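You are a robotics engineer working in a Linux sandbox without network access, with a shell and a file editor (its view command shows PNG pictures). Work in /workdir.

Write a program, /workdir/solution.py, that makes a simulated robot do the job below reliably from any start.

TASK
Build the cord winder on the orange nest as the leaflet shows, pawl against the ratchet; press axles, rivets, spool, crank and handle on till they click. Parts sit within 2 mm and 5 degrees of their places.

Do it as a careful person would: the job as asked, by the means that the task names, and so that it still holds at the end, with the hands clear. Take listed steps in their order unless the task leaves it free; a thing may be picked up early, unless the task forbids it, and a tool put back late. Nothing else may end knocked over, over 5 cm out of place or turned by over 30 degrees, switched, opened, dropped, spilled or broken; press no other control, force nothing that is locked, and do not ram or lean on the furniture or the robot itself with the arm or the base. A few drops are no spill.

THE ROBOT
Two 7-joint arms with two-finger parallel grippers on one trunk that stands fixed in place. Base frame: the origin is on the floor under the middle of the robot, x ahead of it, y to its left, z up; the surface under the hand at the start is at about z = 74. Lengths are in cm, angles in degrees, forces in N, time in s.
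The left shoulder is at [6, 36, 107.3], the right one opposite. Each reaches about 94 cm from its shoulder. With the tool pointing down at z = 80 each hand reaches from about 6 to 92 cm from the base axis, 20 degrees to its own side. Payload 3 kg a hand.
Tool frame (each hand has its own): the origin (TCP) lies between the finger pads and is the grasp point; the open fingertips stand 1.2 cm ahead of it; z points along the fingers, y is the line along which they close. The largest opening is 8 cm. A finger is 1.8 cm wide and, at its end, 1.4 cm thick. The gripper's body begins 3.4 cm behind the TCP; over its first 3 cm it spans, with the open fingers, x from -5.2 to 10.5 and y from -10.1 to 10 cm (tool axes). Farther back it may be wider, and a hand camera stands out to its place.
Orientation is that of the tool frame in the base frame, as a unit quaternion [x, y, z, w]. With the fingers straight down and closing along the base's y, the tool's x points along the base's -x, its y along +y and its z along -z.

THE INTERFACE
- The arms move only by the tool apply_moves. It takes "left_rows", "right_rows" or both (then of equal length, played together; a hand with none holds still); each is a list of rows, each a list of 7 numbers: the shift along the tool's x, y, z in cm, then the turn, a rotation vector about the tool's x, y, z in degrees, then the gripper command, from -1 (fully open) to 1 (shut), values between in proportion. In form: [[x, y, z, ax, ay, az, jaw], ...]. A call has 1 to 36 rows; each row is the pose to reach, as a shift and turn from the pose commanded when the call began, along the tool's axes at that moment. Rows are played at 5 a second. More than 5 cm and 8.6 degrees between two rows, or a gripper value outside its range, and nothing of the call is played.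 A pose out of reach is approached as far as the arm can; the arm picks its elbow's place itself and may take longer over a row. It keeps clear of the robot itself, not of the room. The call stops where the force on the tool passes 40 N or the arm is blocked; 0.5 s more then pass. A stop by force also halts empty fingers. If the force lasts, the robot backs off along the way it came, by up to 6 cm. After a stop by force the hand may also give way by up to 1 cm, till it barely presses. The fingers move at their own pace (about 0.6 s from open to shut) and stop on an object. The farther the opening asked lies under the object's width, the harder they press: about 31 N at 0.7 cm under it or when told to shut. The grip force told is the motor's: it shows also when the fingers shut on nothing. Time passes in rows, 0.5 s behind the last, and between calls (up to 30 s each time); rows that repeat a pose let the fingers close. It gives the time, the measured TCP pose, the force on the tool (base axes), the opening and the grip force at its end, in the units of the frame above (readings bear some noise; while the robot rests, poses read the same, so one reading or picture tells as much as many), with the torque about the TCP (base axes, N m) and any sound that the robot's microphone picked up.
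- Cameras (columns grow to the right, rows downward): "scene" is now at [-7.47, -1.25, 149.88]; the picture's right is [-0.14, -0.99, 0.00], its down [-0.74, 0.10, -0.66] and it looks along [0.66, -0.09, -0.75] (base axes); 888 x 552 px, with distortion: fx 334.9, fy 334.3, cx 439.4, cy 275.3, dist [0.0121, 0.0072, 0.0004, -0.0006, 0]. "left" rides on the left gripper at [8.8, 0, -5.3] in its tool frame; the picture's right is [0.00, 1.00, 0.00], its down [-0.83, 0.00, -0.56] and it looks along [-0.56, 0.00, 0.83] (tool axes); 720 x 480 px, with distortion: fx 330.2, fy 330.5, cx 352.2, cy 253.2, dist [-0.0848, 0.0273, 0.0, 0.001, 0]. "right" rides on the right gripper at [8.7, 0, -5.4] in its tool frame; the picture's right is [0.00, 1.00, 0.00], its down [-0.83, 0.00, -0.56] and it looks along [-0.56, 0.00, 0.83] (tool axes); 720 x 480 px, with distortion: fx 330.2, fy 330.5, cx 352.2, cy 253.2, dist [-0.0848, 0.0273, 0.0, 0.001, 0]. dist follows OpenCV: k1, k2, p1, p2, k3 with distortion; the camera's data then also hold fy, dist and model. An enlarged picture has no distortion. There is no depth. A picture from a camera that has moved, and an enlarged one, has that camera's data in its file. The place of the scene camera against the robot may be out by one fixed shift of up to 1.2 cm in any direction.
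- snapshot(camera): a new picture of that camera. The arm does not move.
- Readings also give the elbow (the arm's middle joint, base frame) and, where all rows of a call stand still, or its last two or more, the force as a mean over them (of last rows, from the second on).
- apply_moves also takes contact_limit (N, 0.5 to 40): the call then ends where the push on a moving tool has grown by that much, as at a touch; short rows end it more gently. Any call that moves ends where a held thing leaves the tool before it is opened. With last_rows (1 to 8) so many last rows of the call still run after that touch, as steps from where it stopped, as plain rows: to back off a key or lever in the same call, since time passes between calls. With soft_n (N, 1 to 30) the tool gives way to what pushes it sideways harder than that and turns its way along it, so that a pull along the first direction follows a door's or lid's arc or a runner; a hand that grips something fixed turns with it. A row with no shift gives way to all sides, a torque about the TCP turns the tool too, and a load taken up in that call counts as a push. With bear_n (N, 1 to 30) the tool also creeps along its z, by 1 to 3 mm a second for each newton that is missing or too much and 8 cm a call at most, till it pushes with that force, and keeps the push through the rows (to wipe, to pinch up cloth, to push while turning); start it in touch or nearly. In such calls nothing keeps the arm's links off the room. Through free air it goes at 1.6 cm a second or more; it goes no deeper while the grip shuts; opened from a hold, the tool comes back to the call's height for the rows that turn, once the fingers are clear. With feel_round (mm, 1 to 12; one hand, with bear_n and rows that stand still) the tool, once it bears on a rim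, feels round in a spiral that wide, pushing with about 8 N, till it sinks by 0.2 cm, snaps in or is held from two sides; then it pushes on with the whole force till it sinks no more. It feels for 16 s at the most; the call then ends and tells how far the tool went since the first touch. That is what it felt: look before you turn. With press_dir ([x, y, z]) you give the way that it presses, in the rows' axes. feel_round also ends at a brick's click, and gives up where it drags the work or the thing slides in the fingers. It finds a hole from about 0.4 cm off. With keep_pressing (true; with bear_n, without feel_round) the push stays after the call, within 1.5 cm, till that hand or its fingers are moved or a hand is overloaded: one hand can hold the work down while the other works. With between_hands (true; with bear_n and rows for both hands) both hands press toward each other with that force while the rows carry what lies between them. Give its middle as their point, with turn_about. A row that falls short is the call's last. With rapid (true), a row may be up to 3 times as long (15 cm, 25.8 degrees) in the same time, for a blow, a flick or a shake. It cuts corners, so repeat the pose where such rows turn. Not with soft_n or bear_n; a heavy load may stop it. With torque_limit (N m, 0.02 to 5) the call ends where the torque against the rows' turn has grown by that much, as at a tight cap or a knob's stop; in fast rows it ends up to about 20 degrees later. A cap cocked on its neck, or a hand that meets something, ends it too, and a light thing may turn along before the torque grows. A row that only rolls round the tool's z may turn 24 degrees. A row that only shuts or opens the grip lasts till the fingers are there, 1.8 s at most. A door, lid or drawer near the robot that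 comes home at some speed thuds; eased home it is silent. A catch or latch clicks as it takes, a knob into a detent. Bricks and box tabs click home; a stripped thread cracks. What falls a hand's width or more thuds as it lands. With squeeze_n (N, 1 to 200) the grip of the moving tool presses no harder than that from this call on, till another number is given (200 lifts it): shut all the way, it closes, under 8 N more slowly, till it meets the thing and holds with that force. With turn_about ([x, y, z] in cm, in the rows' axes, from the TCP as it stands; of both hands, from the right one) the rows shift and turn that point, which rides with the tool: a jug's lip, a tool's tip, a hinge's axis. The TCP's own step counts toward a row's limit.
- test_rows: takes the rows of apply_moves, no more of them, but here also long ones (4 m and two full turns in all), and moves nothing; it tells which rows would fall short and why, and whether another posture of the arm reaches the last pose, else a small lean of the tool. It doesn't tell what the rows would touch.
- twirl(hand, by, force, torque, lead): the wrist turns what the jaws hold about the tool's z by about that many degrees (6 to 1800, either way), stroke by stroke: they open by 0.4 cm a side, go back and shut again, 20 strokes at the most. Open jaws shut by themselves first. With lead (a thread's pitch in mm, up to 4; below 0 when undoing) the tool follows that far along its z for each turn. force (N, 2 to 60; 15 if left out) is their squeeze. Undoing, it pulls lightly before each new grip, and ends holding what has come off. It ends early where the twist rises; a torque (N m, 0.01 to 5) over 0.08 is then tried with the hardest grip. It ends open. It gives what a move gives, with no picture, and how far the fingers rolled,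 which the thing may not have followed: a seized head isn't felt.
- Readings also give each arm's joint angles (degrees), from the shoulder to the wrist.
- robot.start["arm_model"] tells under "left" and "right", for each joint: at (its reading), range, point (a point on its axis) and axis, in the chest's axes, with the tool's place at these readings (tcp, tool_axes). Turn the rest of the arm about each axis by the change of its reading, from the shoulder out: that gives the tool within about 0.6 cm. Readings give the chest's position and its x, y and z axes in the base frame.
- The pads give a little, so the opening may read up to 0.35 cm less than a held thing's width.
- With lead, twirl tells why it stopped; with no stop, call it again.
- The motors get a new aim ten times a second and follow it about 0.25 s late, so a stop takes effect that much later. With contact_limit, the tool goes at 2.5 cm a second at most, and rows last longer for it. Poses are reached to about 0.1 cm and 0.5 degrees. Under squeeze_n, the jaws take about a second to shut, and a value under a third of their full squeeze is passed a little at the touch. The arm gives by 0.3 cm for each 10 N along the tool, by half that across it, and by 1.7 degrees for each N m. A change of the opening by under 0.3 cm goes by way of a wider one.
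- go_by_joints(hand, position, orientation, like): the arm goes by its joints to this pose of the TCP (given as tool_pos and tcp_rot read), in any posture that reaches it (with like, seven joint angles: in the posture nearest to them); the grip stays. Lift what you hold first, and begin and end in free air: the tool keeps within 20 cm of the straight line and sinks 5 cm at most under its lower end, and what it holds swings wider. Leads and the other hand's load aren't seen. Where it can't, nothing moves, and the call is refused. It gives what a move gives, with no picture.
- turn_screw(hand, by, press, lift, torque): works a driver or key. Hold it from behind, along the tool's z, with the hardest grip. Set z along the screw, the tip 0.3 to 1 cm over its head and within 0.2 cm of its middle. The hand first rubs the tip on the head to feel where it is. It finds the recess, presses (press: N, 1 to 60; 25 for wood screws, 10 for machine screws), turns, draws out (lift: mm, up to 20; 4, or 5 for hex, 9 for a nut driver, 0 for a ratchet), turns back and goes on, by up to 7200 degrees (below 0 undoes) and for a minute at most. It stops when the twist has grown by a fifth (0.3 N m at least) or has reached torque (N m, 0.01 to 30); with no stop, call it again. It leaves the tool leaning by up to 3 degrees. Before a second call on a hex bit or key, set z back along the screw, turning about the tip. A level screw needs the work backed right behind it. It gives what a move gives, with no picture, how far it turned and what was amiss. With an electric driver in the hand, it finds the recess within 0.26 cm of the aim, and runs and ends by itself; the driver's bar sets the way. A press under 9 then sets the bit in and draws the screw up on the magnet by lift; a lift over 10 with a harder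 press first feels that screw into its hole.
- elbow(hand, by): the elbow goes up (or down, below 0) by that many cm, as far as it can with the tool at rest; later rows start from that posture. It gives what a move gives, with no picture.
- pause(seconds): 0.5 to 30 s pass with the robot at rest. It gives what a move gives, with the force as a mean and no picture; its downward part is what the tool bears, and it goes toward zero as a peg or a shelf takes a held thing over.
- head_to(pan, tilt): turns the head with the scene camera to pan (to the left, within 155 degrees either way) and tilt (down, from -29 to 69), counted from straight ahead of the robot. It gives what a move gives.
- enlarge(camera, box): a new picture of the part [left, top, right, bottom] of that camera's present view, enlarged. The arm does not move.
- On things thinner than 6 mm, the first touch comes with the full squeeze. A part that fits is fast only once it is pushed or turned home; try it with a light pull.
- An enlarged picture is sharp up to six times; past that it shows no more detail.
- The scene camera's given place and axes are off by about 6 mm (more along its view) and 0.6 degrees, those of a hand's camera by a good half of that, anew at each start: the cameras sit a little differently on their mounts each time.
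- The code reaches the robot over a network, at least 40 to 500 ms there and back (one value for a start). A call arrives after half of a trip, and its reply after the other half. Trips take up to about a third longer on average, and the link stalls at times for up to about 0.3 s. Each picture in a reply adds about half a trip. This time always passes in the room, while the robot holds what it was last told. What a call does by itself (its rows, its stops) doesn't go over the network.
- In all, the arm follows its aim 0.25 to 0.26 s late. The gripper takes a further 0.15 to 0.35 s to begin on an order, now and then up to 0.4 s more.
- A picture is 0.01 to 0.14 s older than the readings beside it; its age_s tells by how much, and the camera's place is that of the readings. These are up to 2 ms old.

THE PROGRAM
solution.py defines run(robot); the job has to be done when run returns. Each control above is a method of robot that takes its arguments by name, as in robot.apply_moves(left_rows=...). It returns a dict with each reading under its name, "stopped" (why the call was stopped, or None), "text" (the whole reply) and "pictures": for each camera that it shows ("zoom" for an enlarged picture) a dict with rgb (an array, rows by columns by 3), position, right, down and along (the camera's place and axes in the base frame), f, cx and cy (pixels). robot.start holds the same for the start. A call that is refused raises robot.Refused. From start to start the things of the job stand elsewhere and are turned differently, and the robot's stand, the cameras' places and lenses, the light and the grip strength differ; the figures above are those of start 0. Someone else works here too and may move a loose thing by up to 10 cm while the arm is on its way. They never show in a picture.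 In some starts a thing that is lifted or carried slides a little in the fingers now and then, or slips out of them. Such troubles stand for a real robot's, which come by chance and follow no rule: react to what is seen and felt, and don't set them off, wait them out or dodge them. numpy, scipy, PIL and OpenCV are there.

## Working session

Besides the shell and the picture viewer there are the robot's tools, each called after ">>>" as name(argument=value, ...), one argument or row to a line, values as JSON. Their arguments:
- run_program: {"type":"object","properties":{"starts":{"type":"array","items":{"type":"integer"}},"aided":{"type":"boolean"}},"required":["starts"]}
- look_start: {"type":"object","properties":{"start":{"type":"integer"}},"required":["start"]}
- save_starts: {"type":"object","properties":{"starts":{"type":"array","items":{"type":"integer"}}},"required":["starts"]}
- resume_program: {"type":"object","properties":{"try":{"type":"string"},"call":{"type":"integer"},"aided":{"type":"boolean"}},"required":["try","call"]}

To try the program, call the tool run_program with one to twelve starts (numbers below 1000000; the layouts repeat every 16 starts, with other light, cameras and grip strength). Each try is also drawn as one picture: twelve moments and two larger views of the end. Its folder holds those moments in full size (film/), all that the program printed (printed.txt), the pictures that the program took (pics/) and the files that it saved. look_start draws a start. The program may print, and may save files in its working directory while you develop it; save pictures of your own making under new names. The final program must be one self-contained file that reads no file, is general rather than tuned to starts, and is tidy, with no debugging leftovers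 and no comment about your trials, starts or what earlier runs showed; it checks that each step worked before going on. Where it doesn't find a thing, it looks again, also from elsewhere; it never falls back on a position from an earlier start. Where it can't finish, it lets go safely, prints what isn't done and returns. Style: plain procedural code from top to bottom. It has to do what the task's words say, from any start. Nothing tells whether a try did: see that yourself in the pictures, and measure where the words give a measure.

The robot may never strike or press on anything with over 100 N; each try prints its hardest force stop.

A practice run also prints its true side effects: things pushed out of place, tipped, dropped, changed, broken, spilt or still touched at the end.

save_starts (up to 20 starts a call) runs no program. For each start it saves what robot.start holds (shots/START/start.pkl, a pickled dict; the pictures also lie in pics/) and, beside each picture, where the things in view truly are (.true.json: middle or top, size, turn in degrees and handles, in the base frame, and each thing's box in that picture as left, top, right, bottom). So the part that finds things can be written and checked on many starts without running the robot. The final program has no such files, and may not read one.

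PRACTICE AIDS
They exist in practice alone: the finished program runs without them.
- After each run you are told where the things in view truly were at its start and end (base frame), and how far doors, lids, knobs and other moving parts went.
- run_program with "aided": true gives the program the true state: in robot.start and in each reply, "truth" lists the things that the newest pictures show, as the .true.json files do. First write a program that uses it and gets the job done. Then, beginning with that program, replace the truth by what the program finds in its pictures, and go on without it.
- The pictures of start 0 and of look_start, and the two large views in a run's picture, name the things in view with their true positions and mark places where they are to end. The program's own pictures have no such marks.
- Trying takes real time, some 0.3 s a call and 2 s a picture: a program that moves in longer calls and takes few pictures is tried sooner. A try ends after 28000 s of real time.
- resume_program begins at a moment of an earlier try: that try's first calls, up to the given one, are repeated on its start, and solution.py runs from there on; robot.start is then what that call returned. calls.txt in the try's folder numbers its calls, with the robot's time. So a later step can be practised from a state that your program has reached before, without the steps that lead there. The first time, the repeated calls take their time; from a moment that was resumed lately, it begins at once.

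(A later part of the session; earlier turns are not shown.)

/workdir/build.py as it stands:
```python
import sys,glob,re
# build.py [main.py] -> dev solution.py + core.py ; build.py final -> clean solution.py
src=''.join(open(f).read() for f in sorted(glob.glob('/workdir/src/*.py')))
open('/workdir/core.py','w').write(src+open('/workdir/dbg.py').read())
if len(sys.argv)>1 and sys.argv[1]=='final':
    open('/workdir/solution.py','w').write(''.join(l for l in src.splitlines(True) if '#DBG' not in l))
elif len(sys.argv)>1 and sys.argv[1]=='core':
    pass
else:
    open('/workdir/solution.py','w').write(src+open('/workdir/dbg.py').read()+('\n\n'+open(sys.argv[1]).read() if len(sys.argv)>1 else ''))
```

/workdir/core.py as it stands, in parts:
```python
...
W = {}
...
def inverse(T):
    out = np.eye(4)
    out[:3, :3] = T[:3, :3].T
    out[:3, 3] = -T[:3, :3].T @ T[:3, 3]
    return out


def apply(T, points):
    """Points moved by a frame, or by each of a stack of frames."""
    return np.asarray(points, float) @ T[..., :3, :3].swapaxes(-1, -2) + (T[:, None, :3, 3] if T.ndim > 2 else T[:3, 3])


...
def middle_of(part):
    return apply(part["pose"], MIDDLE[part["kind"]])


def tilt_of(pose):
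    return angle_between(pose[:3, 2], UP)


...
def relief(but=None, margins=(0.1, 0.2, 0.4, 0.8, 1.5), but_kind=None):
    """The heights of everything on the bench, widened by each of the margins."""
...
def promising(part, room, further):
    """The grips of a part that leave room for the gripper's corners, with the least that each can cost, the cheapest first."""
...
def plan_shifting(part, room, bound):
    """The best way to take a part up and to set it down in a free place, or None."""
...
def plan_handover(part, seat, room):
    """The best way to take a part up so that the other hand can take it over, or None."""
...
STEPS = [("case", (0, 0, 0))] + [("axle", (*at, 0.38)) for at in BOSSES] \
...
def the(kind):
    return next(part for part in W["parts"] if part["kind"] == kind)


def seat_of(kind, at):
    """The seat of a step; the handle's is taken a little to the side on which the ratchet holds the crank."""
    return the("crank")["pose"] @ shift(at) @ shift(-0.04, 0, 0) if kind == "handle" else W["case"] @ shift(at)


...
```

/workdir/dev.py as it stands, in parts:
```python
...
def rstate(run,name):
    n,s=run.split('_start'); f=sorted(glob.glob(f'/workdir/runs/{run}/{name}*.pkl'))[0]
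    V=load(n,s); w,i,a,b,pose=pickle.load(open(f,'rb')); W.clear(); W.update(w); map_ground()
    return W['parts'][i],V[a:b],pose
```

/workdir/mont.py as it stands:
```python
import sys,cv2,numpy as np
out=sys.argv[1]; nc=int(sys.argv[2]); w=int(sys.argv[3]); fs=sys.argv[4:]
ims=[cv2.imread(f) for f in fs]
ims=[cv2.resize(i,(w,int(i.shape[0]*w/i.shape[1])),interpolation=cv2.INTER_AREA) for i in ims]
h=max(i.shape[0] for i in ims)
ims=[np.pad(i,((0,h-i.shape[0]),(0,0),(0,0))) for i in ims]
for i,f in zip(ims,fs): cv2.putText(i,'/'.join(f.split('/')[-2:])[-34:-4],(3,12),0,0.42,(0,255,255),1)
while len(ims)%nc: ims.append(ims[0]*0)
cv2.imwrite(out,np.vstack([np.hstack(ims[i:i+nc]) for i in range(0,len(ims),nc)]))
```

```bash
cd /workdir && cat src/50*
```

```text
# ---------------------------------------------------------------- ways to hold a part

# Where the pads can bear on each part: the place of an upright line, the width there, the line's ends, the yaws.
ANY = range(0, 360, 15)
LEANS = [*range(-180, 180, 15), *(side * lean for side in (-1, 1) for lean in (22, 38, 52, 69, 111, 128))]
SECTIONS = {
    "case": [((x, 0), 5.8, 0, 0.95, (0, 180)) for x in (-3, 0, 3)] + [(at, 1.0, 1.2, 3.3, ANY) for at in POSTS],
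    "cover": [((x, 0), 5.8, 0, 2.7, (0, 180)) for x in (-6, -3, 0, 3, 6)],
    "axle": [((0, 0), 0.6, 0.9, 3.25, ANY), ((0, 0), 1.1, 0.7, 0.85, ANY)],
    "rivet": [((0, 0), 1.28, 1.0, 1.75, ANY), ((0, 0), 0.44, 0.1, 1.0, ANY)],
    "blue": [((0, 0), 1.4, 0.6, 3.6, ANY), ((0, 0), 4.76, 0.15, 0.45, ANY)],
    "yellow": [((0, 0), 1.4, 1.3, 3.6, ANY), ((0, 0), 3.56, 0.15, 0.45, ANY)],
    "green": [((0, 0), 4.18, 0.75, 1.25, ANY), ((0, 0), 2.08, 0.05, 0.7, ANY)],
    "pawl": [((0, 0), 1.3, 0, 1.3, (*ANY, 23, 35.2, 203, 215.2))],
    "spacer": [((0, 0), 1.2, 0, 0.8, ANY)],
    "crank": [((0, 0), 2.16, 0, 1.6, (*ANY, 9, -9, 171, 189)), ((0, -1.25), 4.66, 1.1, 1.6, (0, 8, -8, 180, 188, 172)),
              (CRANK_PIN, 0.56, 1.9, 2.6, ANY)],
    "spool": [((0, 0), 4.4, 1.2, 2.4, ANY)],
    "handle": [((0, 0), 1.8, 0, 2.1, ANY)],
}
DEPTHS = (0.3, 0.75, 0.95)
TURN_STEP = {"blue": PITCH["blue"], "green": PITCH["green"], "yellow": 180, "case": 360, "cover": 360, "pawl": 360, "crank": 360}
TOPPLES_AT = {"axle": 0, "rivet": 0, "spacer": 40, "crank": 30, "pawl": 38, "handle": 20, "case": 20, "cover": 20}


def spins(angles):
    return np.array([spin(angle) for angle in angles])


def inside_pad(x, z):
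    """How far points lie within the outline of a pad."""
    return 0.45 - np.hypot(np.maximum(abs(x) - 0.45, 0), np.maximum(abs(z - 0.15) - 0.6, 0))


@lru_cache(2)
def grips_of(kind):
    """The ways to hold a part; "G" holds poses of the tool in the frame of the part, one for each yaw."""
    grips, depths = [], DEPTHS + (0.15, 0.45, 0.6, 0.85) * int(SIZE[kind] < 2.2)
    for at, width, low, high, yaws in SECTIONS[kind]:
        axis, round_it = np.outer(np.linspace(low, high, 20), UP), shift(*at, 0) @ spins(yaws)
        main = np.hypot(*at) < (4 if width > 5 else 1)
        for lean in LEANS if SIZE[kind] < 5 else range(-45, 46, 15):
            for depth in (0.75,) if lean % 180 == 0 else depths:
                for height in np.arange(low - 1.3, high + 1.3, 0.1 if lean % 90 == 0 or high - low < 1.5 else 0.2):
                    G = tool_frame([0, 0, height], 0, lean) @ shift(0, 0, -depth)
                    x, _, z = apply(inverse(G), axis).T
                    length = np.clip(inside_pad(x, z) / 0.4, 0, 1).mean() * (high - low)
                    if length > min(0.17, 0.8 * (high - low)):
                        cost = 0.5 / min(length, 1.4) + 0.1 * np.hypot(*at) + 0.05 * abs(z.mean() - 0.3) + 0.2 * abs(x.mean())
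                        grips.append({"G": round_it @ G, "width": width, "firm": main and length > 0.3 and depth in DEPTHS and lean % 15 == 0,
                                      "cost": min(cost, 1.8 + cost / 9) + 1.2 * (length < min(0.25, 0.8 * (high - low)))})
    for yaw, roll, depth in product((-90, 90), (84, 90, 96), (0.75, 0.85, 0.95)) if kind in SLIM else ():
        G = shift(0, 0, HEIGHT[kind] / 2) @ turn([0, roll, 0]) @ tool_frame([0, 0, depth], yaw)
        grips.append({"G": spins(ANY) @ G, "width": HEIGHT[kind] + 0.04, "cost": 2 + depth, "firm": False})
    return grips


def fits_hand(kind, grip):
    """For each yaw of a grip, whether only the pads touch the part."""
    if "fits" not in grip:
        frames = np.linalg.inv(grip["G"][:1] if kind in ROUND else grip["G"])
        x, y, z = apply(frames, SKIN[kind][::1 + len(SKIN[kind]) // 2500]).transpose(2, 0, 1)
        beyond = abs(y) - grip["width"] / 2
        pads = (inside_pad(x, np.maximum(z, 0)) > -0.13) & (beyond > 0.04 + 0.26 * (z < -1)) & (beyond < 3)
        grip["fits"] = np.broadcast_to(~pads.any(1) & (z.min(1) > -3.1), len(grip["G"]))
    return grip["fits"]


def lean_cost(T):
    """The cost of tool poses for leaning; no hand comes in flatter than 50 degrees."""
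    return np.where(T[..., 2, 2] < -0.64, (np.degrees(np.arccos(np.clip(-T[..., 2, 2], -1, 1))) / 40) ** 2, np.inf)


def arm_cost(hand, T):
    """The cost of tool poses for a long reach and for a wrist wound far round."""
    spare, roll = np.minimum(reach_left(hand, T), reach_left(hand, shift(0, 0, 5) @ T)), abs(bearings(hand, T)[1] + 45)
    possible = (spare > 0.8) & (roll < 152) & ((T[..., 1, 3] - W["nest"][1, 3]) * SIDE[hand] > -20)
    return np.where(possible, 0.8 / np.maximum(spare, 0.1) + 0.3 * (roll / 150) ** 4, np.inf)


def room_cost(T, openings, room):
    """The cost of a stack of tool poses for leaving the gripper little room."""
    cost = np.full(len(T), np.inf)
    own = np.vstack([side for opening in openings for side in fingers(FINGER_SKIN, opening)])
    body = headroom(apply(T, BODY_SKIN), room[0.8])
    left = np.flatnonzero(body > 0.22)
    left = left[headroom(apply(T[left] @ shift(0, 0, -1.5), own), room[0.1]) > 0.1]
    points = apply(T[left], own)
    for margin, price in ((0.1, 1.5), (0.2, 0.6), (0.4, 0.15), (0.8, 0)):
        over = headroom(points, room[margin])
        cost[left] = np.where(over > 0.08, np.minimum(cost[left], price + np.maximum(0.2 - over, 0) * 3), cost[left])
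    return cost + np.maximum(0.45 - body, 0) * 6


def workable(hand, T):
    """Whether an arm can take a tool pose and draw back from it."""
    return all(posture(hand, pose, 5) is not None for pose in (T, T @ shift(0, 0, -4), shift(0, 0, 6) @ T))


def cheapest(hand, poses, costs, bound=np.inf):
    """The cost and the pose of the cheapest of some tool poses that is workable."""
    for k in np.argsort(costs)[:8]:
        if costs[k] < bound and workable(hand, poses[k]):
            return costs[k], poses[k]
    return np.inf, None


def pick_costs(part, grip, room):
    """For each hand the cost of taking a part up at each yaw of a grip, and the openings on the way in."""
    T = part["pose"] @ grip["G"]
    arms = {hand: arm_cost(hand, T) + lean_cost(T) for hand in SIDE}
    cost, openings = np.full(len(T), np.inf), np.full(len(T), min(grip["width"] + 1.4, 8))
    left = np.flatnonzero((np.minimum(*arms.values()) < np.inf) & (abs(T[:, 2, 1]) < 0.6))
    if len(left):
        cost[left] = room_cost(T[left], (grip["width"], openings[0]), room)
        left = left[cost[left] > 0.4]
        narrow = room_cost(T[left], (grip["width"], grip["width"] + 0.6), room) + 0.4
        openings[left[narrow < cost[left]]] = grip["width"] + 0.6
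        cost[left] = np.minimum(cost[left], narrow)
    if cost.min() < np.inf:
        cost[~fits_hand(part["kind"], grip)] = np.inf
    for tried in part["tried"]:
        offset = inverse(shift(middle_of(part)) @ tried) @ T
        cost += 0.8 * ((np.linalg.norm(offset[:, :3, 3], axis=1) < 0.35) & (abs(offset[:, 1, 1]) > 0.94) & (offset[:, 2, 2] > 0.98))
    return {hand: grip["cost"] + cost + arms[hand] for hand in SIDE}, openings


def seat_costs(T, width, room):
    """For each hand the cost of a stack of tool poses in which a part is to be seated."""
    cost = room_cost(T, (width, width + 0.7), room) + 1.5 * lean_cost(T)
    return {hand: cost + arm_cost(hand, T) for hand in SIDE}


def best_over_turns(kind, costs):
    """The costs for the yaws of a grip, where the part may be turned on its seat."""
    if kind == "yellow":
        return np.minimum(costs, np.roll(costs, len(costs) // 2))
    return np.full(len(costs), costs.min()) if kind in ROUND else costs


def promising(part, room, further):
    """The grips of a part that leave room for the gripper's corners, with the least that each can cost, the cheapest first."""
    grips = grips_of(part["kind"])
    index = np.repeat(np.arange(len(grips)), [len(grip["G"]) for grip in grips])
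    T = part["pose"] @ np.vstack([grip["G"] for grip in grips])
    halves = np.array([grip["width"] / 2 for grip in grips])[index]
    left = np.flatnonzero((T[:, 2, 2] < -0.64) & (abs(T[:, 2, 1]) < 0.6))
    tips = [(x, side * y, z, side) for x, z in PAD[:10] for y in (0, 1.7) for side in (-1, 1)]
    for *point, side in tips + [(*corner, 0) for corner in np.vstack(BODY[:4])]:
        points = T[left, :3] @ np.r_[point, 1] + T[left, :3, 1] * (side * halves[left, None])
        left = left[points[:, 2] > room[0.1 if side else 0.8][cells(points)] + 0.08]
    leans = np.full(len(grips), np.inf)
    np.minimum.at(leans, index[left], lean_cost(T[left]) + np.minimum(*(arm_cost(hand, T[left]) for hand in SIDE)))
    ranked = [(grip["cost"] + lean + further(grip), grip) for grip, lean in zip(grips, leans) if lean < np.inf]
    return sorted([entry for entry in ranked if entry[0] < np.inf], key=lambda entry: entry[0])


def plan_direct(part, seat, room):
    """The best way to take a part straight to its seat, or None."""
    best = {"cost": 4.5}
    for least, grip in promising(part, room, lambda grip: 1.5 * lean_cost(grip["G"][0]) if grip["firm"] else np.inf):
        if least >= best["cost"]:
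            break
        picks, openings = pick_costs(part, grip, room)
        if min(costs.min() for costs in picks.values()) < best["cost"]:
            for hand, costs in seat_costs(seat @ grip["G"], grip["width"], room).items():
                costs = picks[hand] + best_over_turns(part["kind"], costs)
                k = costs.argmin()
                if costs[k] < best["cost"] and workable(hand, part["pose"] @ grip["G"][k]):
                    best = dict(grip, cost=costs[k], hand=hand, G=grip["G"][k], opening=openings[k], direct=True)
    return best if "hand" in best else None


def free_spots(size, room):
    """The middles of three bare stretches of table that both hands reach, the best first."""
    bare = np.uint8(room[0.1][::3, ::3] < W["table"] + 0.05)
    space = cv2.distanceTransform(bare, cv2.DIST_L2, 3) * 0.3
    x, y = 20 + 0.3 * np.arange(bare.shape[0])[:, None], 0.3 * np.arange(bare.shape[1]) - 75
    nest = W["nest"][:3, 3]
    away = np.hypot(x - nest[0] + 14, y - nest[1] / 2)
    worth = np.minimum(space - size, 4) - 0.06 * away - np.maximum(away - 14, 0) - 9 * (x - size < nest[0] - 30)
    spots = []
    for _ in range(3):
        row, column = np.unravel_index(worth.argmax(), worth.shape)
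        spots.append([x[row, 0], y[column], W["table"]])
        worth[np.hypot(x - x[row], y - y[column]) < 5] = -np.inf
    return np.array(spots)


def from_above(kind, G):
    """A grip on the spacer, whose ends are alike, taken as coming from above."""
    return shift(0, 0, HEIGHT[kind]) @ turn([180, 0, 0]) @ G if kind == "spacer" and G[2, 2] > 0 else G


def release_pose(kind, G, width):
    """The cost and the tool pose over the table's origin for letting a part go so that it ends upright, if it can."""
    G = from_above(kind, G)
    tilts = np.arange(0, angle_between(G[:3, 2], -UP) + 4, 3.3)
    poses = np.tile(np.eye(4), (len(tilts), 1, 1))
    axis = unit(np.cross(G[:3, 2], -UP) + 1e-9 * G[:3, 1])
    poses[:, :3, :3] = Rotation.from_rotvec(np.outer(tilts, axis), degrees=True).as_matrix()
    lowest, tips, body = (apply(poses, points)[..., 2].min(1) for points in (
        np.vstack(SHAPE[kind]), apply(G, np.vstack(fingers(np.vstack(FINGER), width + 1))), apply(G, np.vstack(BODY))))
    fall = np.maximum(lowest - np.minimum(tips - 0.12, body - 0.5), 0)
    upright = (tilts <= TOPPLES_AT.get(kind, 10)) & (fall < (0.01 if kind in ("axle", "rivet") else 0.4))
    costs = lean_cost(poses @ G) + np.minimum(tilts, 45) / 40 + 4 * fall + 12 * ~upright
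    k = costs.argmin()
    return costs[k], shift(-apply(poses[k], MIDDLE[kind]) * [1, 1, 0] + (fall - lowest)[k] * UP) @ poses[k] @ G


def release_costs(part, G, width, room, spots):
    """The tool poses for letting a part go at some spots, and their costs for each hand; the same way twice costs more."""
    kind = part["kind"]
    cost, T = release_pose(kind, G, width)
    T = np.vstack([shift(spot) @ spins(ANY) @ T for spot in spots])
    poses, topples = T @ inverse(G), cost > 12
    under = cells(apply(poses, SKIN[kind][::9]))
    cost = cost + np.repeat(0.4 * np.arange(3) + (np.linalg.norm((spots - middle_of(part))[:, :2], axis=1) < 2.5), len(ANY))
    cost += 0.6 * (room[0.8][under].max(1) > W["table"] + 0.1)
    if topples:
        beyond = room[1.5][cells(apply(poses, np.outer(np.arange(3, 12), UP)))]
        cost += 2 * (beyond > W["table"] + 0.3).mean(1) + 0.2 * np.cos(np.radians([*ANY] * 3) + 2.4 * part["lifts"])
    elif kind not in ROUND:
        cost += (np.array([wrap(heading(pose) - heading(W["nest"])) for pose in poses]) / 110) ** 2
    cost = np.where(room[0.4][under].max(1) < W["table"] + 0.1, cost + room_cost(T, (width + 1,), room), np.inf)
    return T, {hand: cost + arm_cost(hand, T) for hand in SIDE}


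def plan_shifting(part, room, bound):
    """The best way to take a part up and to set it down in a free place, or None."""
    kind, best = part["kind"], {"cost": bound}
    spots = free_spots(SIZE[kind], room)
    for least, grip in promising(part, room, lambda grip: 0):
        if least >= best["cost"]:
            break
        if "release" not in grip:
            grip["release"] = min(release_pose(kind, G, grip["width"])[0] for G in grip["G"][::24 if kind in ROUND else 6])
        if least + grip["release"] < best["cost"]:
            picks, openings = pick_costs(part, grip, room)
            for hand, costs in picks.items():
                k = costs.argmin()
                if costs[k] + grip["release"] < best["cost"]:
                    poses, releases = release_costs(part, grip["G"][k], grip["width"], room, spots)
                    cost = costs[k] + cheapest(hand, poses, releases[hand], best["cost"] - costs[k])[0]
                    if cost < best["cost"] and workable(hand, part["pose"] @ grip["G"][k]):
                        best = dict(grip, cost=cost, hand=hand, G=grip["G"][k], opening=openings[k])
    return best if "hand" in best else None


# ---------------------------------------------------------------- from one hand to the other

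@cache
def side_view_of_gripper():
    """A map of the distance from the gripper in the tool's x-z plane, in cells of 0.5 mm, and its outline."""
    solid = np.zeros((1200, 1200), np.uint8)
    for piece, margin in zip(FINGER + BODY, [0, 0, 0.1] + [0.2] * len(BODY)):
        grown = piece + margin * np.sign(piece - piece.mean(0))
        cv2.fillConvexPoly(solid, cv2.convexHull(np.int32(np.round(grown[:, [0, 2]] * 20 + 600))), 1)
    edge = (cv2.findContours(solid, cv2.RETR_LIST, cv2.CHAIN_APPROX_NONE)[0][0][:, 0] - 600) / 20
    edge = np.vstack([edge[edge[:, 1] > -1][::3], edge[edge[:, 1] <= -1][::14]])
    return cv2.distanceTransform(1 - solid, cv2.DIST_L2, 5) / 20, np.insert(edge, 1, 0, axis=1)


def taking_grips(kind, seat, room):
    """For each hand, the grips in which it could use a part that it is given: costs, tool poses and widths."""
    rows = {hand: [] for hand in SIDE}
    for grip in grips_of(kind):
        if grip["firm"] and grip["G"][0, 2, 2] < -0.85 and grip["cost"] < 1.6 and fits_hand(kind, grip).any():
            standing = release_pose(kind, grip["G"][0], grip["width"])[0] + 2.5
            for hand, costs in seat_costs(seat @ grip["G"], grip["width"], room).items():
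                costs = grip["cost"] + np.minimum(best_over_turns(kind, costs), standing)
                rows[hand] += [(cost, G, grip["width"]) for cost, G, fits in zip(costs, grip["G"], fits_hand(kind, grip)) if fits]
    return {hand: [np.array(column) for column in zip(*rows[hand])] for hand in SIDE}


def second_grip(G, takers, side_view):
    """The cost, tool pose and width of the best grip that leaves room for a gripper at G, with parallel fingers."""
    (costs, poses, widths), (distance, edge) = takers, side_view
    left = np.flatnonzero(abs(poses[:, :3, 1] @ G[:3, 1]) > 0.988)
    gaps = np.full(len(left), np.inf)
    for own, other in ((0, 0), (0, 3), (3, 0)):
        points = apply(shift(0, 0, own) @ inverse(G) @ poses[left] @ shift(0, 0, -other), edge)
        index = np.clip(np.int32(points * 20 + 600.5), 0, 1199)
        gaps = np.minimum(gaps, distance[index[..., 2], index[..., 0]].min(1))
    costs = np.where(gaps > 0.2, costs[left] + 0.3 / np.clip(gaps, 0.1, 0.8), np.inf)
    return (costs.min(), poses[left[costs.argmin()]], widths[left[costs.argmin()]]) if len(left) else (np.inf, G, 0)


def plan_handover(part, seat, room):
    """The best way to take a part up so that the other hand can take it over, or None."""
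    takers, side_view, best = taking_grips(part["kind"], seat, room), side_view_of_gripper(), {"cost": 10}
    floor = min(takers[hand][0].min() for hand in SIDE) + 0.37
    for least, grip in promising(part, room, lambda grip: floor):
        if least >= best["cost"]:
            break
        picks, openings = pick_costs(part, grip, room)
        for hand, costs in picks.items():
            k = costs.argmin()
            if costs[k] + floor < best["cost"]:
                cost = costs[k] + second_grip(grip["G"][k], takers[OTHER[hand]], side_view)[0]
                if cost < best["cost"] and workable(hand, part["pose"] @ grip["G"][k]):
                    best = dict(grip, cost=cost, hand=hand, G=grip["G"][k], opening=openings[k])
    return best if "hand" in best else None


def meeting_pose(hand, own, other, spot):
    """The pose of a part in which two hands can hold it in the given grips, each from its own side."""
    apart, best = swing(other[:3, 2] - own[:3, 2], [0, SIDE[hand], 0]), (np.inf, None)
    for angle in range(0, 360, 15):
        pose = turn([0, angle, 0]) @ apart
        tools = np.array([pose @ own, pose @ other])
        if tools[:, 2, 2].max() < 0.2 and tools[:, 0, 2].min() > -0.2:
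            lowest = apply(tools, gripper_skin(4))[..., 2].min()
            pose = shift(max(spot[0], 48), np.clip(spot[1], -8, 8), spot[2] + max(8 - lowest, 12)) @ pose
            joints = [posture(name, pose @ G @ shift(0, 0, -back), 14) for name, G in ((hand, own), (OTHER[hand], other))
                      for back in (0, 7)]
            if all(entry is not None for entry in joints):
                strain = sum(((entry[4] / 90) ** 2 + ((entry[6] + 45) / 120) ** 2) for entry in joints)
                best = min(best, (strain + pose[2, 3] / 5, pose), key=lambda entry: entry[0])
    if best[1] is None:
        raise Trouble("the hands cannot meet")
    return best[1]
```

View /workdir/pics/a.png

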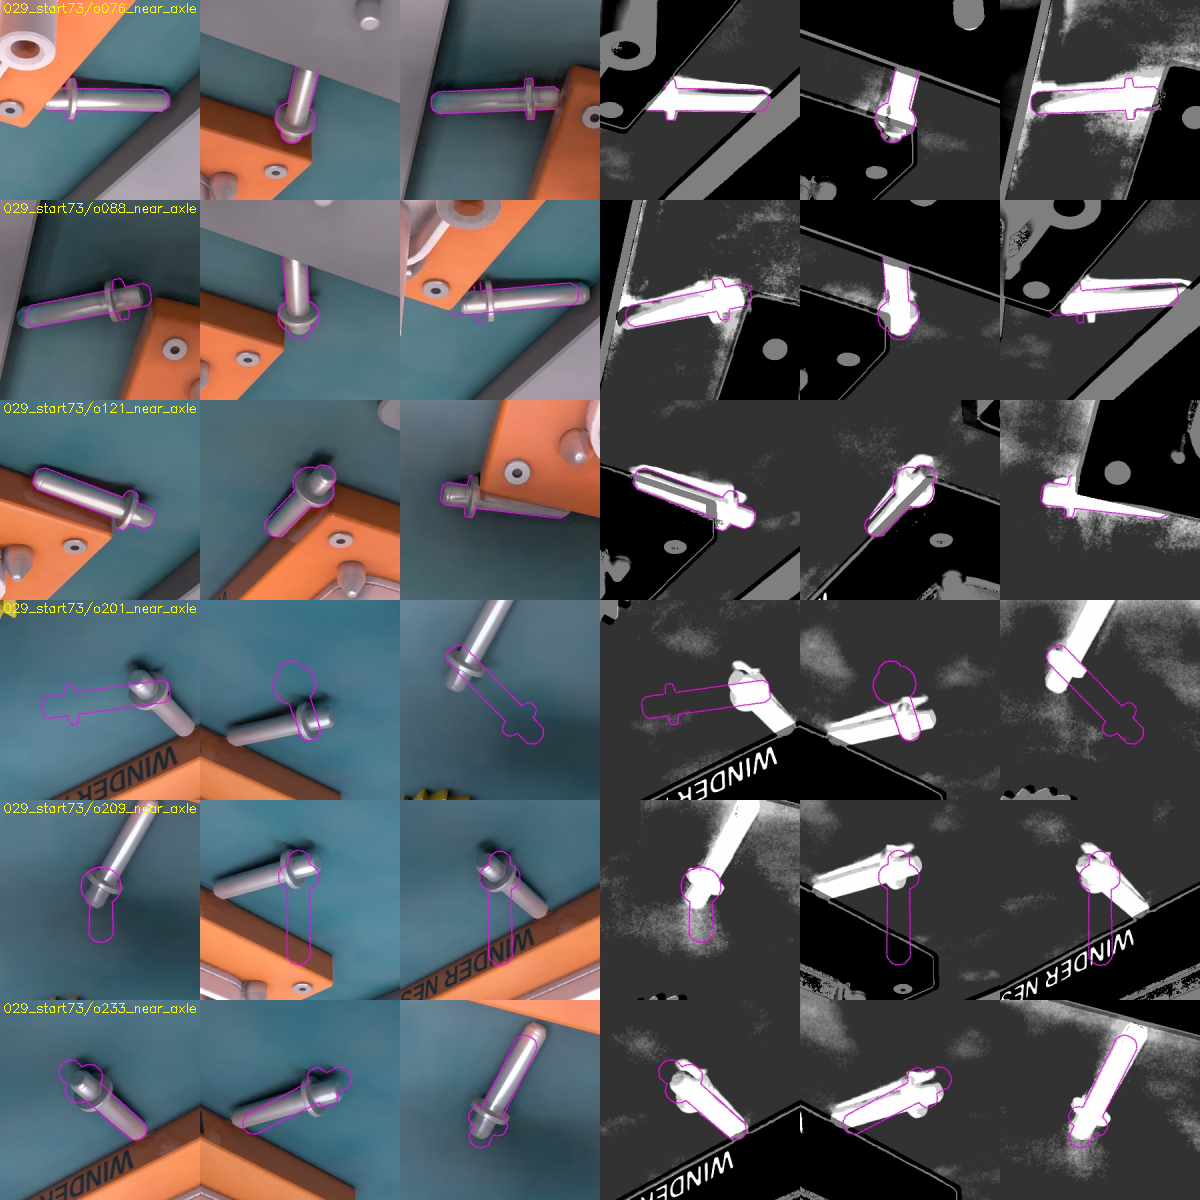

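```bash
cd /workdir && sed -n 60,200p dev.py; cat src/15* | sed -n 60,140p
```

```text
    im=cv2.resize(np.ascontiguousarray((255*(v['rgb']/255.)**0.75).astype(np.uint8)),None,fx=k,fy=k,interpolation=cv2.INTER_CUBIC)
    lk=cv2.resize(np.dstack([np.uint8(127+127*v['like'])]*3),None,fx=k,fy=k,interpolation=cv2.INTER_NEAREST)
    if pose is not None:
        _,px,_,_=outline(v,pieces or SHAPE[kind],pose,400)
        for p in (px+0.5)*k-0.5:
            for a in (im,lk): cv2.circle(a,(int(p[0]*16),int(p[1]*16)),8,(255,0,255),-1,shift=4)
    return im,lk
def survey_state(s):
    V=survey_data(s); W.update(pickle.load(open(f'pics/W{s}.pkl','rb')))
    return V
def state(n,name):
    """Loads a recorded measurement: returns part, views, pose."""
    d=rundir(n); f=sorted(glob.glob(f'{d}/{name}*.pkl'))[0]
    V=load(n); w,i,a,b,pose=pickle.load(open(f,'rb')); W.clear(); W.update(w); map_ground()
    return W['parts'][i],V[a:b],pose
def ckpt(run,name):
    W.clear(); W.update(pickle.load(open(f'/workdir/runs/{run}/{name}.pkl','rb'))); map_ground()
def rstate(run,name):
    n,s=run.split('_start'); f=sorted(glob.glob(f'/workdir/runs/{run}/{name}*.pkl'))[0]
    V=load(n,s); w,i,a,b,pose=pickle.load(open(f,'rb')); W.clear(); W.update(w); map_ground()
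    return W['parts'][i],V[a:b],pose
    "axle": [lathe((0.21, 0), (0.3, 0.12), (0.3, 3.27), (0.2, 3.42), sides=16), rod(0.55, 0.7, 0.85)],
    "rivet": [lathe((0.14, 0), (0.22, 0.1), (0.22, 1.0), sides=16), lathe((0.64, 1.0), (0.64, 1.75), (0.48, 1.9))],
    "blue": [lathe((2.2, 0), (2.3, 0.1), (2.3, 0.5), (2.2, 0.6)), SHAFT],
    "yellow": [rod(1.7, 0, 0.6), rod(1.13, 0.6, 1.28), SHAFT],
    "green": [rod(0.98, 0.03, 0.7), lathe((1.9, 0.7), (2.0, 0.8), (2.0, 1.2), (1.9, 1.3))],
    "pawl": [rod(0.65, 0, 1.3), np.vstack([rod(0.46, 0.03, 0.56), rod(0.22, 0.03, 0.56, (-0.93, 2.07), 12)]),
             prism([(-1.43, 1.68), (-1.43, 1.73), (-1.1, 2.0), (-1.0, 1.7)], 0.03, 0.56)],
    "spacer": [rod(0.6, 0, 0.8)],
    "crank": [rod(1.08, 0, 1.58), np.vstack([rod(1.08, 1.12, 1.58), rod(0.64, 1.12, 1.58, CRANK_PIN)]),
              lathe((0.28, 1.58), (0.28, 2.55), (0.17, 2.8), at=CRANK_PIN, sides=16)],
    "spool": [rod(1.0, 0, 0.1), rod(2.2, 0.1, 0.3), rod(2.07, 0.3, 2.2), rod(2.2, 2.2, 2.4)],
    "handle": [lathe((0.9, 0), (0.9, 2.1), (0.8, 2.27), (0.62, 2.39))],
}
TOOTHED = {
    "blue": [rod(2.06, 0, 0.6), SHAFT] + teeth(30, 0, cog(2.25, 0, 0.6)),
    "green": [rod(1.76, 0.7, 1.3), SHAPE["green"][0]] + teeth(26, 0, cog(1.95, 0.7, 1.3)),
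    "yellow": [rod(1.45, 0, 0.6), *SHAPE["yellow"][1:]]
    + teeth(16, -2, prism([(1.8, -0.06), (1.79, 0.0), (1.34, 0.55), (1.4, -0.05)], 0, 0.6)),
}
PITCH = {"blue": 360 / 30, "green": 360 / 26, "yellow": 360 / 16}
COUNT = {"case": 1, "spool": 1, "blue": 1, "green": 1, "yellow": 1, "handle": 1, "spacer": 2, "cover": 1,
         "crank": 1, "pawl": 1, "rivet": 4, "axle": 4}
COLOUR = {"blue": "blue", "green": "green", "yellow": "yellow", "spacer": "yellow", "handle": "red", "spool": "spool",
          "case": "plain", "axle": "steel", "rivet": "plain", "pawl": "plain", "crank": "plain", "cover": "clear"}
MIDDLE = {kind: np.array(point, float) for kind, point in {
    "case": (0, 0, 0.7), "cover": (0, 0, 1.35), "axle": (0, 0, 1.55), "rivet": (0, 0, 1.3), "blue": (0, 0, 0.9),
    "yellow": (0, 0, 1.15), "green": (0, 0, 0.85), "pawl": (-0.22, 0.45, 0.5), "spacer": (0, 0, 0.4),
    "crank": (0, -0.7, 1.05), "spool": (0, 0, 1.25), "handle": (0, 0, 1.2)}.items()}
SIZE = {kind: np.linalg.norm(np.vstack(SHAPE[kind]) - MIDDLE[kind], axis=1).max() for kind in SHAPE}
SKIN = {kind: skin(SHAPE[kind], 0.15 + 0.012 * SIZE[kind]) for kind in SHAPE}
SKIN["case"][(abs(SKIN["case"] - [0, 0, 1]) < [7.5, 2.6, 0.01]).all(1), 2] = 0.2
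SKIN["case"] = np.vstack([SKIN["case"], skin([rod(0.62, 0.2, 1.0, at, 16) for at in BOSSES], 0.2)])
HEIGHT = {kind: np.vstack(SHAPE[kind])[:, 2].max() for kind in SHAPE}
BORE = {"spool": 0.7, "handle": 0.3}
ROUND = set(SHAPE) - {"case", "cover", "pawl", "crank"}
SLIM = ("axle", "rivet", "spacer", "handle")

# The bench's fixture, in the frame of the nest.
NEST = block((-10, 10), (-4.8, 4.8), (-PLATE, 0))
TRAYS = [block(xs, (-6, 11), (-PLATE, 0)) for xs in ((-31.5, -13.5), (13.5, 31.5))]
OTHER_KIT = [block((-70, -35.9), (-7, 12.9), (-PLATE, 0.55)), block((-70, -37.6), (-5, 12), (0, 3.3)),
             block((-70, -52), (12, 20), (-PLATE, 2.6)), block((-70, -53), (-1, 3), (0, 7.5))]
PINS = [lathe((0.4, 0), (0.4, 0.35), (0.1, 0.85), at=at, sides=12)
        for at in ((-8, 3), (-8, -3), (6, 3.35), (6, -3.35), (8.45, 0))] \
    + [rod(0.26, 0, 0.42, (-28.8 + 4.2 * k, 2.5), 12) for k in range(4)] \
    + [rod(0.26, 0, 0.8, at, 12) for at in ((16.8, 6.6), (18.1, -2), (26.6, -2))] \
    + [rod(0.62, 0, 0.7, at, 12) for at in ((22.5, 7.05), (28.2, 7.8))]
MARKS = [rod(0.33, 0, 0.08, at[:2], 12) for at in SCREWS] \
    + [rod(0.33, 0, 0.08, (side * x, y), 12) for side in (-1, 1) for x in (14.3, 30.7) for y in (-5.2, 10.2)] \
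    + [rod(0.36, 0, 0, (-28.8 + 4.2 * k, y), 12) for k in range(4) for y in (-3, 8)]
LEAFLET_LEAN = 27
OTHER_LEAFLET = shift(-67.5, 24, -PLATE) @ turn([-LEAFLET_LEAN, 0, 0])

# The gripper, in the frame of the tool: one finger with its pad at y = 0, and the body.
PAD = np.array([(side * (0.45 + 0.45 * np.cos(a)), TIP - 0.45 + 0.45 * np.sin(a))
                for side in (-1, 1) for a in np.radians([0, 22, 45, 68, 90])] + [(-0.9, -0.9), (0.9, -0.9)])
FINGER = [np.array([(x, y, z) for x, z in PAD for y in (0, 1.42)]), block((-1.05, 1.05), (0.3, 2.1), (-1.7, -0.9)),
          block((-1.05, 1.05), (0.6, 2.7), (-3.4, -1.7))]
BODY = [block((-2.2, 2.2), (-10.1, 10.1), (-6.4, -3.4)), block((-3.3, 3.3), (-10.4, 10.4), (-13, -6.4)),
        block((-5.2, 0), (-1.7, 1.7), (-8, -3.4)), block((5.5, 10.5), (-2.2, 2.2), (-9, -3.4)),
        block((0, 7), (-1.2, 1.2), (-11, -6)), block((-5.5, 5.5), (-8, 8), (-26, -13))]
FINGER_SKIN = np.vstack([[(x, y, z) for x, z in np.vstack([PAD, [(x, z) for x in (-0.9, 0.9) for z in (-0.35, 0.2)],
                                                           [(-0.15, TIP), (0.15, TIP)]]) for y in np.linspace(0, 1.42, 6)],
                         skin(FINGER[1:], 1.1)])
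BODY_SKIN = np.vstack(BODY + [skin(BODY[:-1], 2.2), skin(BODY[-1:], 5)])


def fingers(points, opening):
    return [(points + [0, opening / 2, 0]) * [1, side, 1] for side in (-1, 1)]


def gripper_skin(opening):
    return np.vstack(fingers(FINGER_SKIN, opening) + [BODY_SKIN])


def middle_of(part):
    return apply(part["pose"], MIDDLE[part["kind"]])


def tilt_of(pose):
    return angle_between(pose[:3, 2], UP)
```

```bash
cd /workdir && python3 build.py core && cat > e2.py <<'EOF'
from dev import *
part,views,pose=rstate('029_start73','o085_near')
part['pose']=pose
print('in nest frame',np.round(apply(inverse(W['nest'])@pose,[[0,0,0],[0,0,3.4]]),2))
for p in W['parts']:
    if p['pose'] is not None: print(p['kind'],np.round(apply(inverse(W['nest']),middle_of(p)),1),round(tilt_of(p['pose'])))
seat=seat_of('axle',STEPS[1][1])
def test(label):
    room=relief(part)
    for name,f in (('handover',lambda:plan_handover(part,seat,room)),('shift',lambda:plan_shifting(part,room,20))):
        p=f(); print(label,name,p and (round(p['cost'],2),p['hand'],p['width'],np.round((part['pose']@p['G'])[:3,2],2)))
    print(len(promising(part,room,lambda g:0)))
test('all')
case=the('case'); cp=case['pose']; case['pose']=None; test('no case')
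for p in W['parts']:
    if p is not part: p['pose']=None
test('nothing')
case['pose']=cp; test('only case')
EOF
timeout 300 python3 e2.py
```

```text
in nest frame [[-10.11   4.    -0.57]
 [-13.28   2.81  -0.92]]
case [-0.1 -0.   0.7] 0
spool [24.4  1.8  1.2] 0
blue [13.8  4.2  0.9] 0
green [ 14.7 -10.8  -0.4] 0
yellow [ -4.6 -14.   -0. ] 0
handle [  2.7 -12.1   0. ] 0
spacer [-3.3  9.9 -0.8] 0
spacer [ 1.7  5.9 -0.8] 0
cover [ 7.7 16.2  0.1] 0
crank [31.9 14.3 -0.2] 0
pawl [-22.    3.7   0.5] 0
rivet [-26.6  15.8   0.1] 0
rivet [-35.8  -8.3   0.1] 0
rivet [-20.9 -11.9   0.1] 0
rivet [ -1.9 -20.3  -0.5] 165
axle [-0.1  9.8  0.3] 0
axle [-23.3  13.3   0.3] 0
axle [-15.2 -21.    0.3] 0
axle [-11.6   3.5  -0.7] 96
all handover None
all shift None
6
no case handover None
no case shift None
6
nothing handover None
nothing shift None
6
only case handover None
only case shift None
6
```

```bash
cd /workdir && awk '/CHECKPOINT s6/{f=1} /CHECKPOINT s7/{exit} f' runs/029_start71/log.txt | grep "LOCATE\|PICK\|DRAG\|SET DOWN\|TROUBLE\|still there\|CHECKP\|HANDOVER\|IN HAND" | cut -c1-175 | sed 's/  */ /g'; d=runs/029_start71; python3 mont.py pics/a.png 1 1200 $(ls $d/o*near_pawl.jpg | head -5); grep -h "LOCATE yellow\|LOCATE cover" runs/029_start71/log.txt runs/029_start66/log.txt runs/029_start73/log.txt | cut -c1-130
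```

```text
[ 835 1089 v135] CHECKPOINT s6 call 743
[ 845 1107 v138] LOCATE pawl 0.78 [61.91 26.34 74.02] 0 TRUTH d [ 0.03 -0.01 -0.03] tilt 0.0/0 yaw 94.9/95.0
[ 850 1107 v138] DRAG pawl 14.8 [1. 0. 0.] left [58. 26.1 76. ] [ 0. -0. -1.]
[ 867 1144 v141] LOCATE pawl 0.77 [61.9 26.35 74.02] 0 TRUTH d [ 0.02 -0.01 -0.03] tilt 0.0/0 yaw 94.8/95.0
[ 872 1144 v141] DRAG pawl 14.1 [-1. -0. 0.] left [64.3 24.7 75.5] [-0. 0.22 -0.97]
[ 893 1190 v144] LOCATE pawl 0.02 [47.34 26.64 74.02] 0 TRUTH d [-11.6 -0.8 -0.03] tilt 0.0/0 yaw 177.7/66.0
[ 978 1313 v166] LOCATE pawl 0.87 [60.18 26.6 74.02] 0 TRUTH d [-0.02 -0.03 -0.03] tilt 0.0/0 yaw 66.7/66.0
[ 981 1313 v166] DRAG pawl 12.7 [-1. -0. 0.] left [62.1 25.2 75.7] [ 0. 0. -1.]
[1003 1361 v169] LOCATE pawl 0.18 [46.87 26.58 74.02] 0 TRUTH d [-1.78 -0.19 -0.03] tilt 0.0/0 yaw -93.9/65.0
[1087 1487 v191] LOCATE pawl 0.88 [50.41 27.15 74.02] 0 TRUTH d [-0. 0.04 -0.03] tilt 0.0/0 yaw 65.1/65.0
[1088 1487 v191] PICK pawl left cost 2.33 w 1.3 lean 0 tip [ 0. -0. 0.75]
[1092 1496 v192] still there pawl 0.89 0.95
[1099 1511 v192] TROUBLE Trouble('the pawl slipped out of the fingers') 
[1183 1638 v213] LOCATE pawl 0.84 [51.28 19.99 74.02] 0 TRUTH d [-0.03 0. -0.03] tilt 0.0/0 yaw 37.8/38.0
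[1184 1638 v213] PICK pawl left cost 2.29 w 1.3 lean 15 tip [-0.2 0.12 0.63]
[1188 1647 v214] still there pawl 0.72 0.79
[1200 1665 v216] IN HAND pawl score 0.93 moved(tool) [-0.023 0.043 0.001] [-0. -0. 0.2] TRUTH d [ 0.03 -0.03 -0.03] tilt 14.8/15 yaw -59.2/-59.0
[ 209   179 v38] LOCATE yellow 0.28 [58.75 -6.61 75.22] 0 TRUTH d [ 1.25 -2.71  0.07] tilt 0.0/0 yaw -3.2/-2.0
[ 314   284 v57] LOCATE yellow 0.84 [57.53 -3.88 75.22] 0 TRUTH d [0.03 0.02 0.07] tilt 0.0/0 yaw -2.3/-2.0
[ 773  1012 v129] LOCATE yellow 0.84 [41.88 -2.93 74.02] 0 TRUTH d [-0.02 -0.03  0.07] tilt 0.0/0 yaw 15.2/15.0
[1472  2022 v249] LOCATE cover 0.84 [ 74.41 -22.11  74.02] 0 TRUTH d [ 0.01 -0.01  0.07] tilt 0.0/0 yaw -99.2/-99.0
[ 650   896 v103] LOCATE yellow 0.84 [ 69.77 -24.89  75.22] 0 TRUTH d [0.07 0.01 0.07] tilt 0.0/0 yaw 60.8/-119.0
[1011  1424 v148] LOCATE cover 0.79 [ 82.82 -11.12  74.02] 0 TRUTH d [ 0.02 -0.02  0.07] tilt 0.0/0 yaw -91.7/-91.0
[1032  1462 v151] LOCATE cover 0.49 [ 80.68 -11.03  74.02] 0 TRUTH d [ 0.68 -0.13  0.07] tilt 0.0/0 yaw -109.3/-103.0
[1058  1505 v157] LOCATE cover 0.46 [80.42 -9.06 74.02] 0 TRUTH d [0.42 1.84 0.07] tilt 0.0/0 yaw 77.2/-103.0
[1123  1609 v176] LOCATE cover 0.83 [ 80.01 -10.93  74.02] 0 TRUTH d [ 0.01 -0.03  0.07] tilt 0.0/0 yaw -102.9/-103.0
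[ 206   189 v37] LOCATE yellow 0.02 [64.96 -4.01 75.16] 0 TRUTH d [2.16 4.89 0.01] tilt 0.0/0 yaw 77.6/71.0
[ 309   304 v56] LOCATE yellow 0.84 [62.79 -8.94 75.16] 0 TRUTH d [-0.01 -0.04  0.01] tilt 0.0/0 yaw 71.2/71.0
[1515  2395 v262] LOCATE yellow 0.82 [50.01 -3.87 73.96] 0 TRUTH d [0.01 0.03 0.01] tilt 0.0/0 yaw 75.3/75.0
[1908  2922 v307] LOCATE cover 0.79 [ 80.22 -16.22  73.96] 0 TRUTH d [ 0.02 -0.02  0.01] tilt 0.0/0 yaw -88.1/-88.0
[1932  2964 v310] LOCATE cover 0.85 [ 76.9  -16.46  73.96] 0 TRUTH d [-0.    0.04  0.01] tilt 0.0/0 yaw -74.5/-75.0
```

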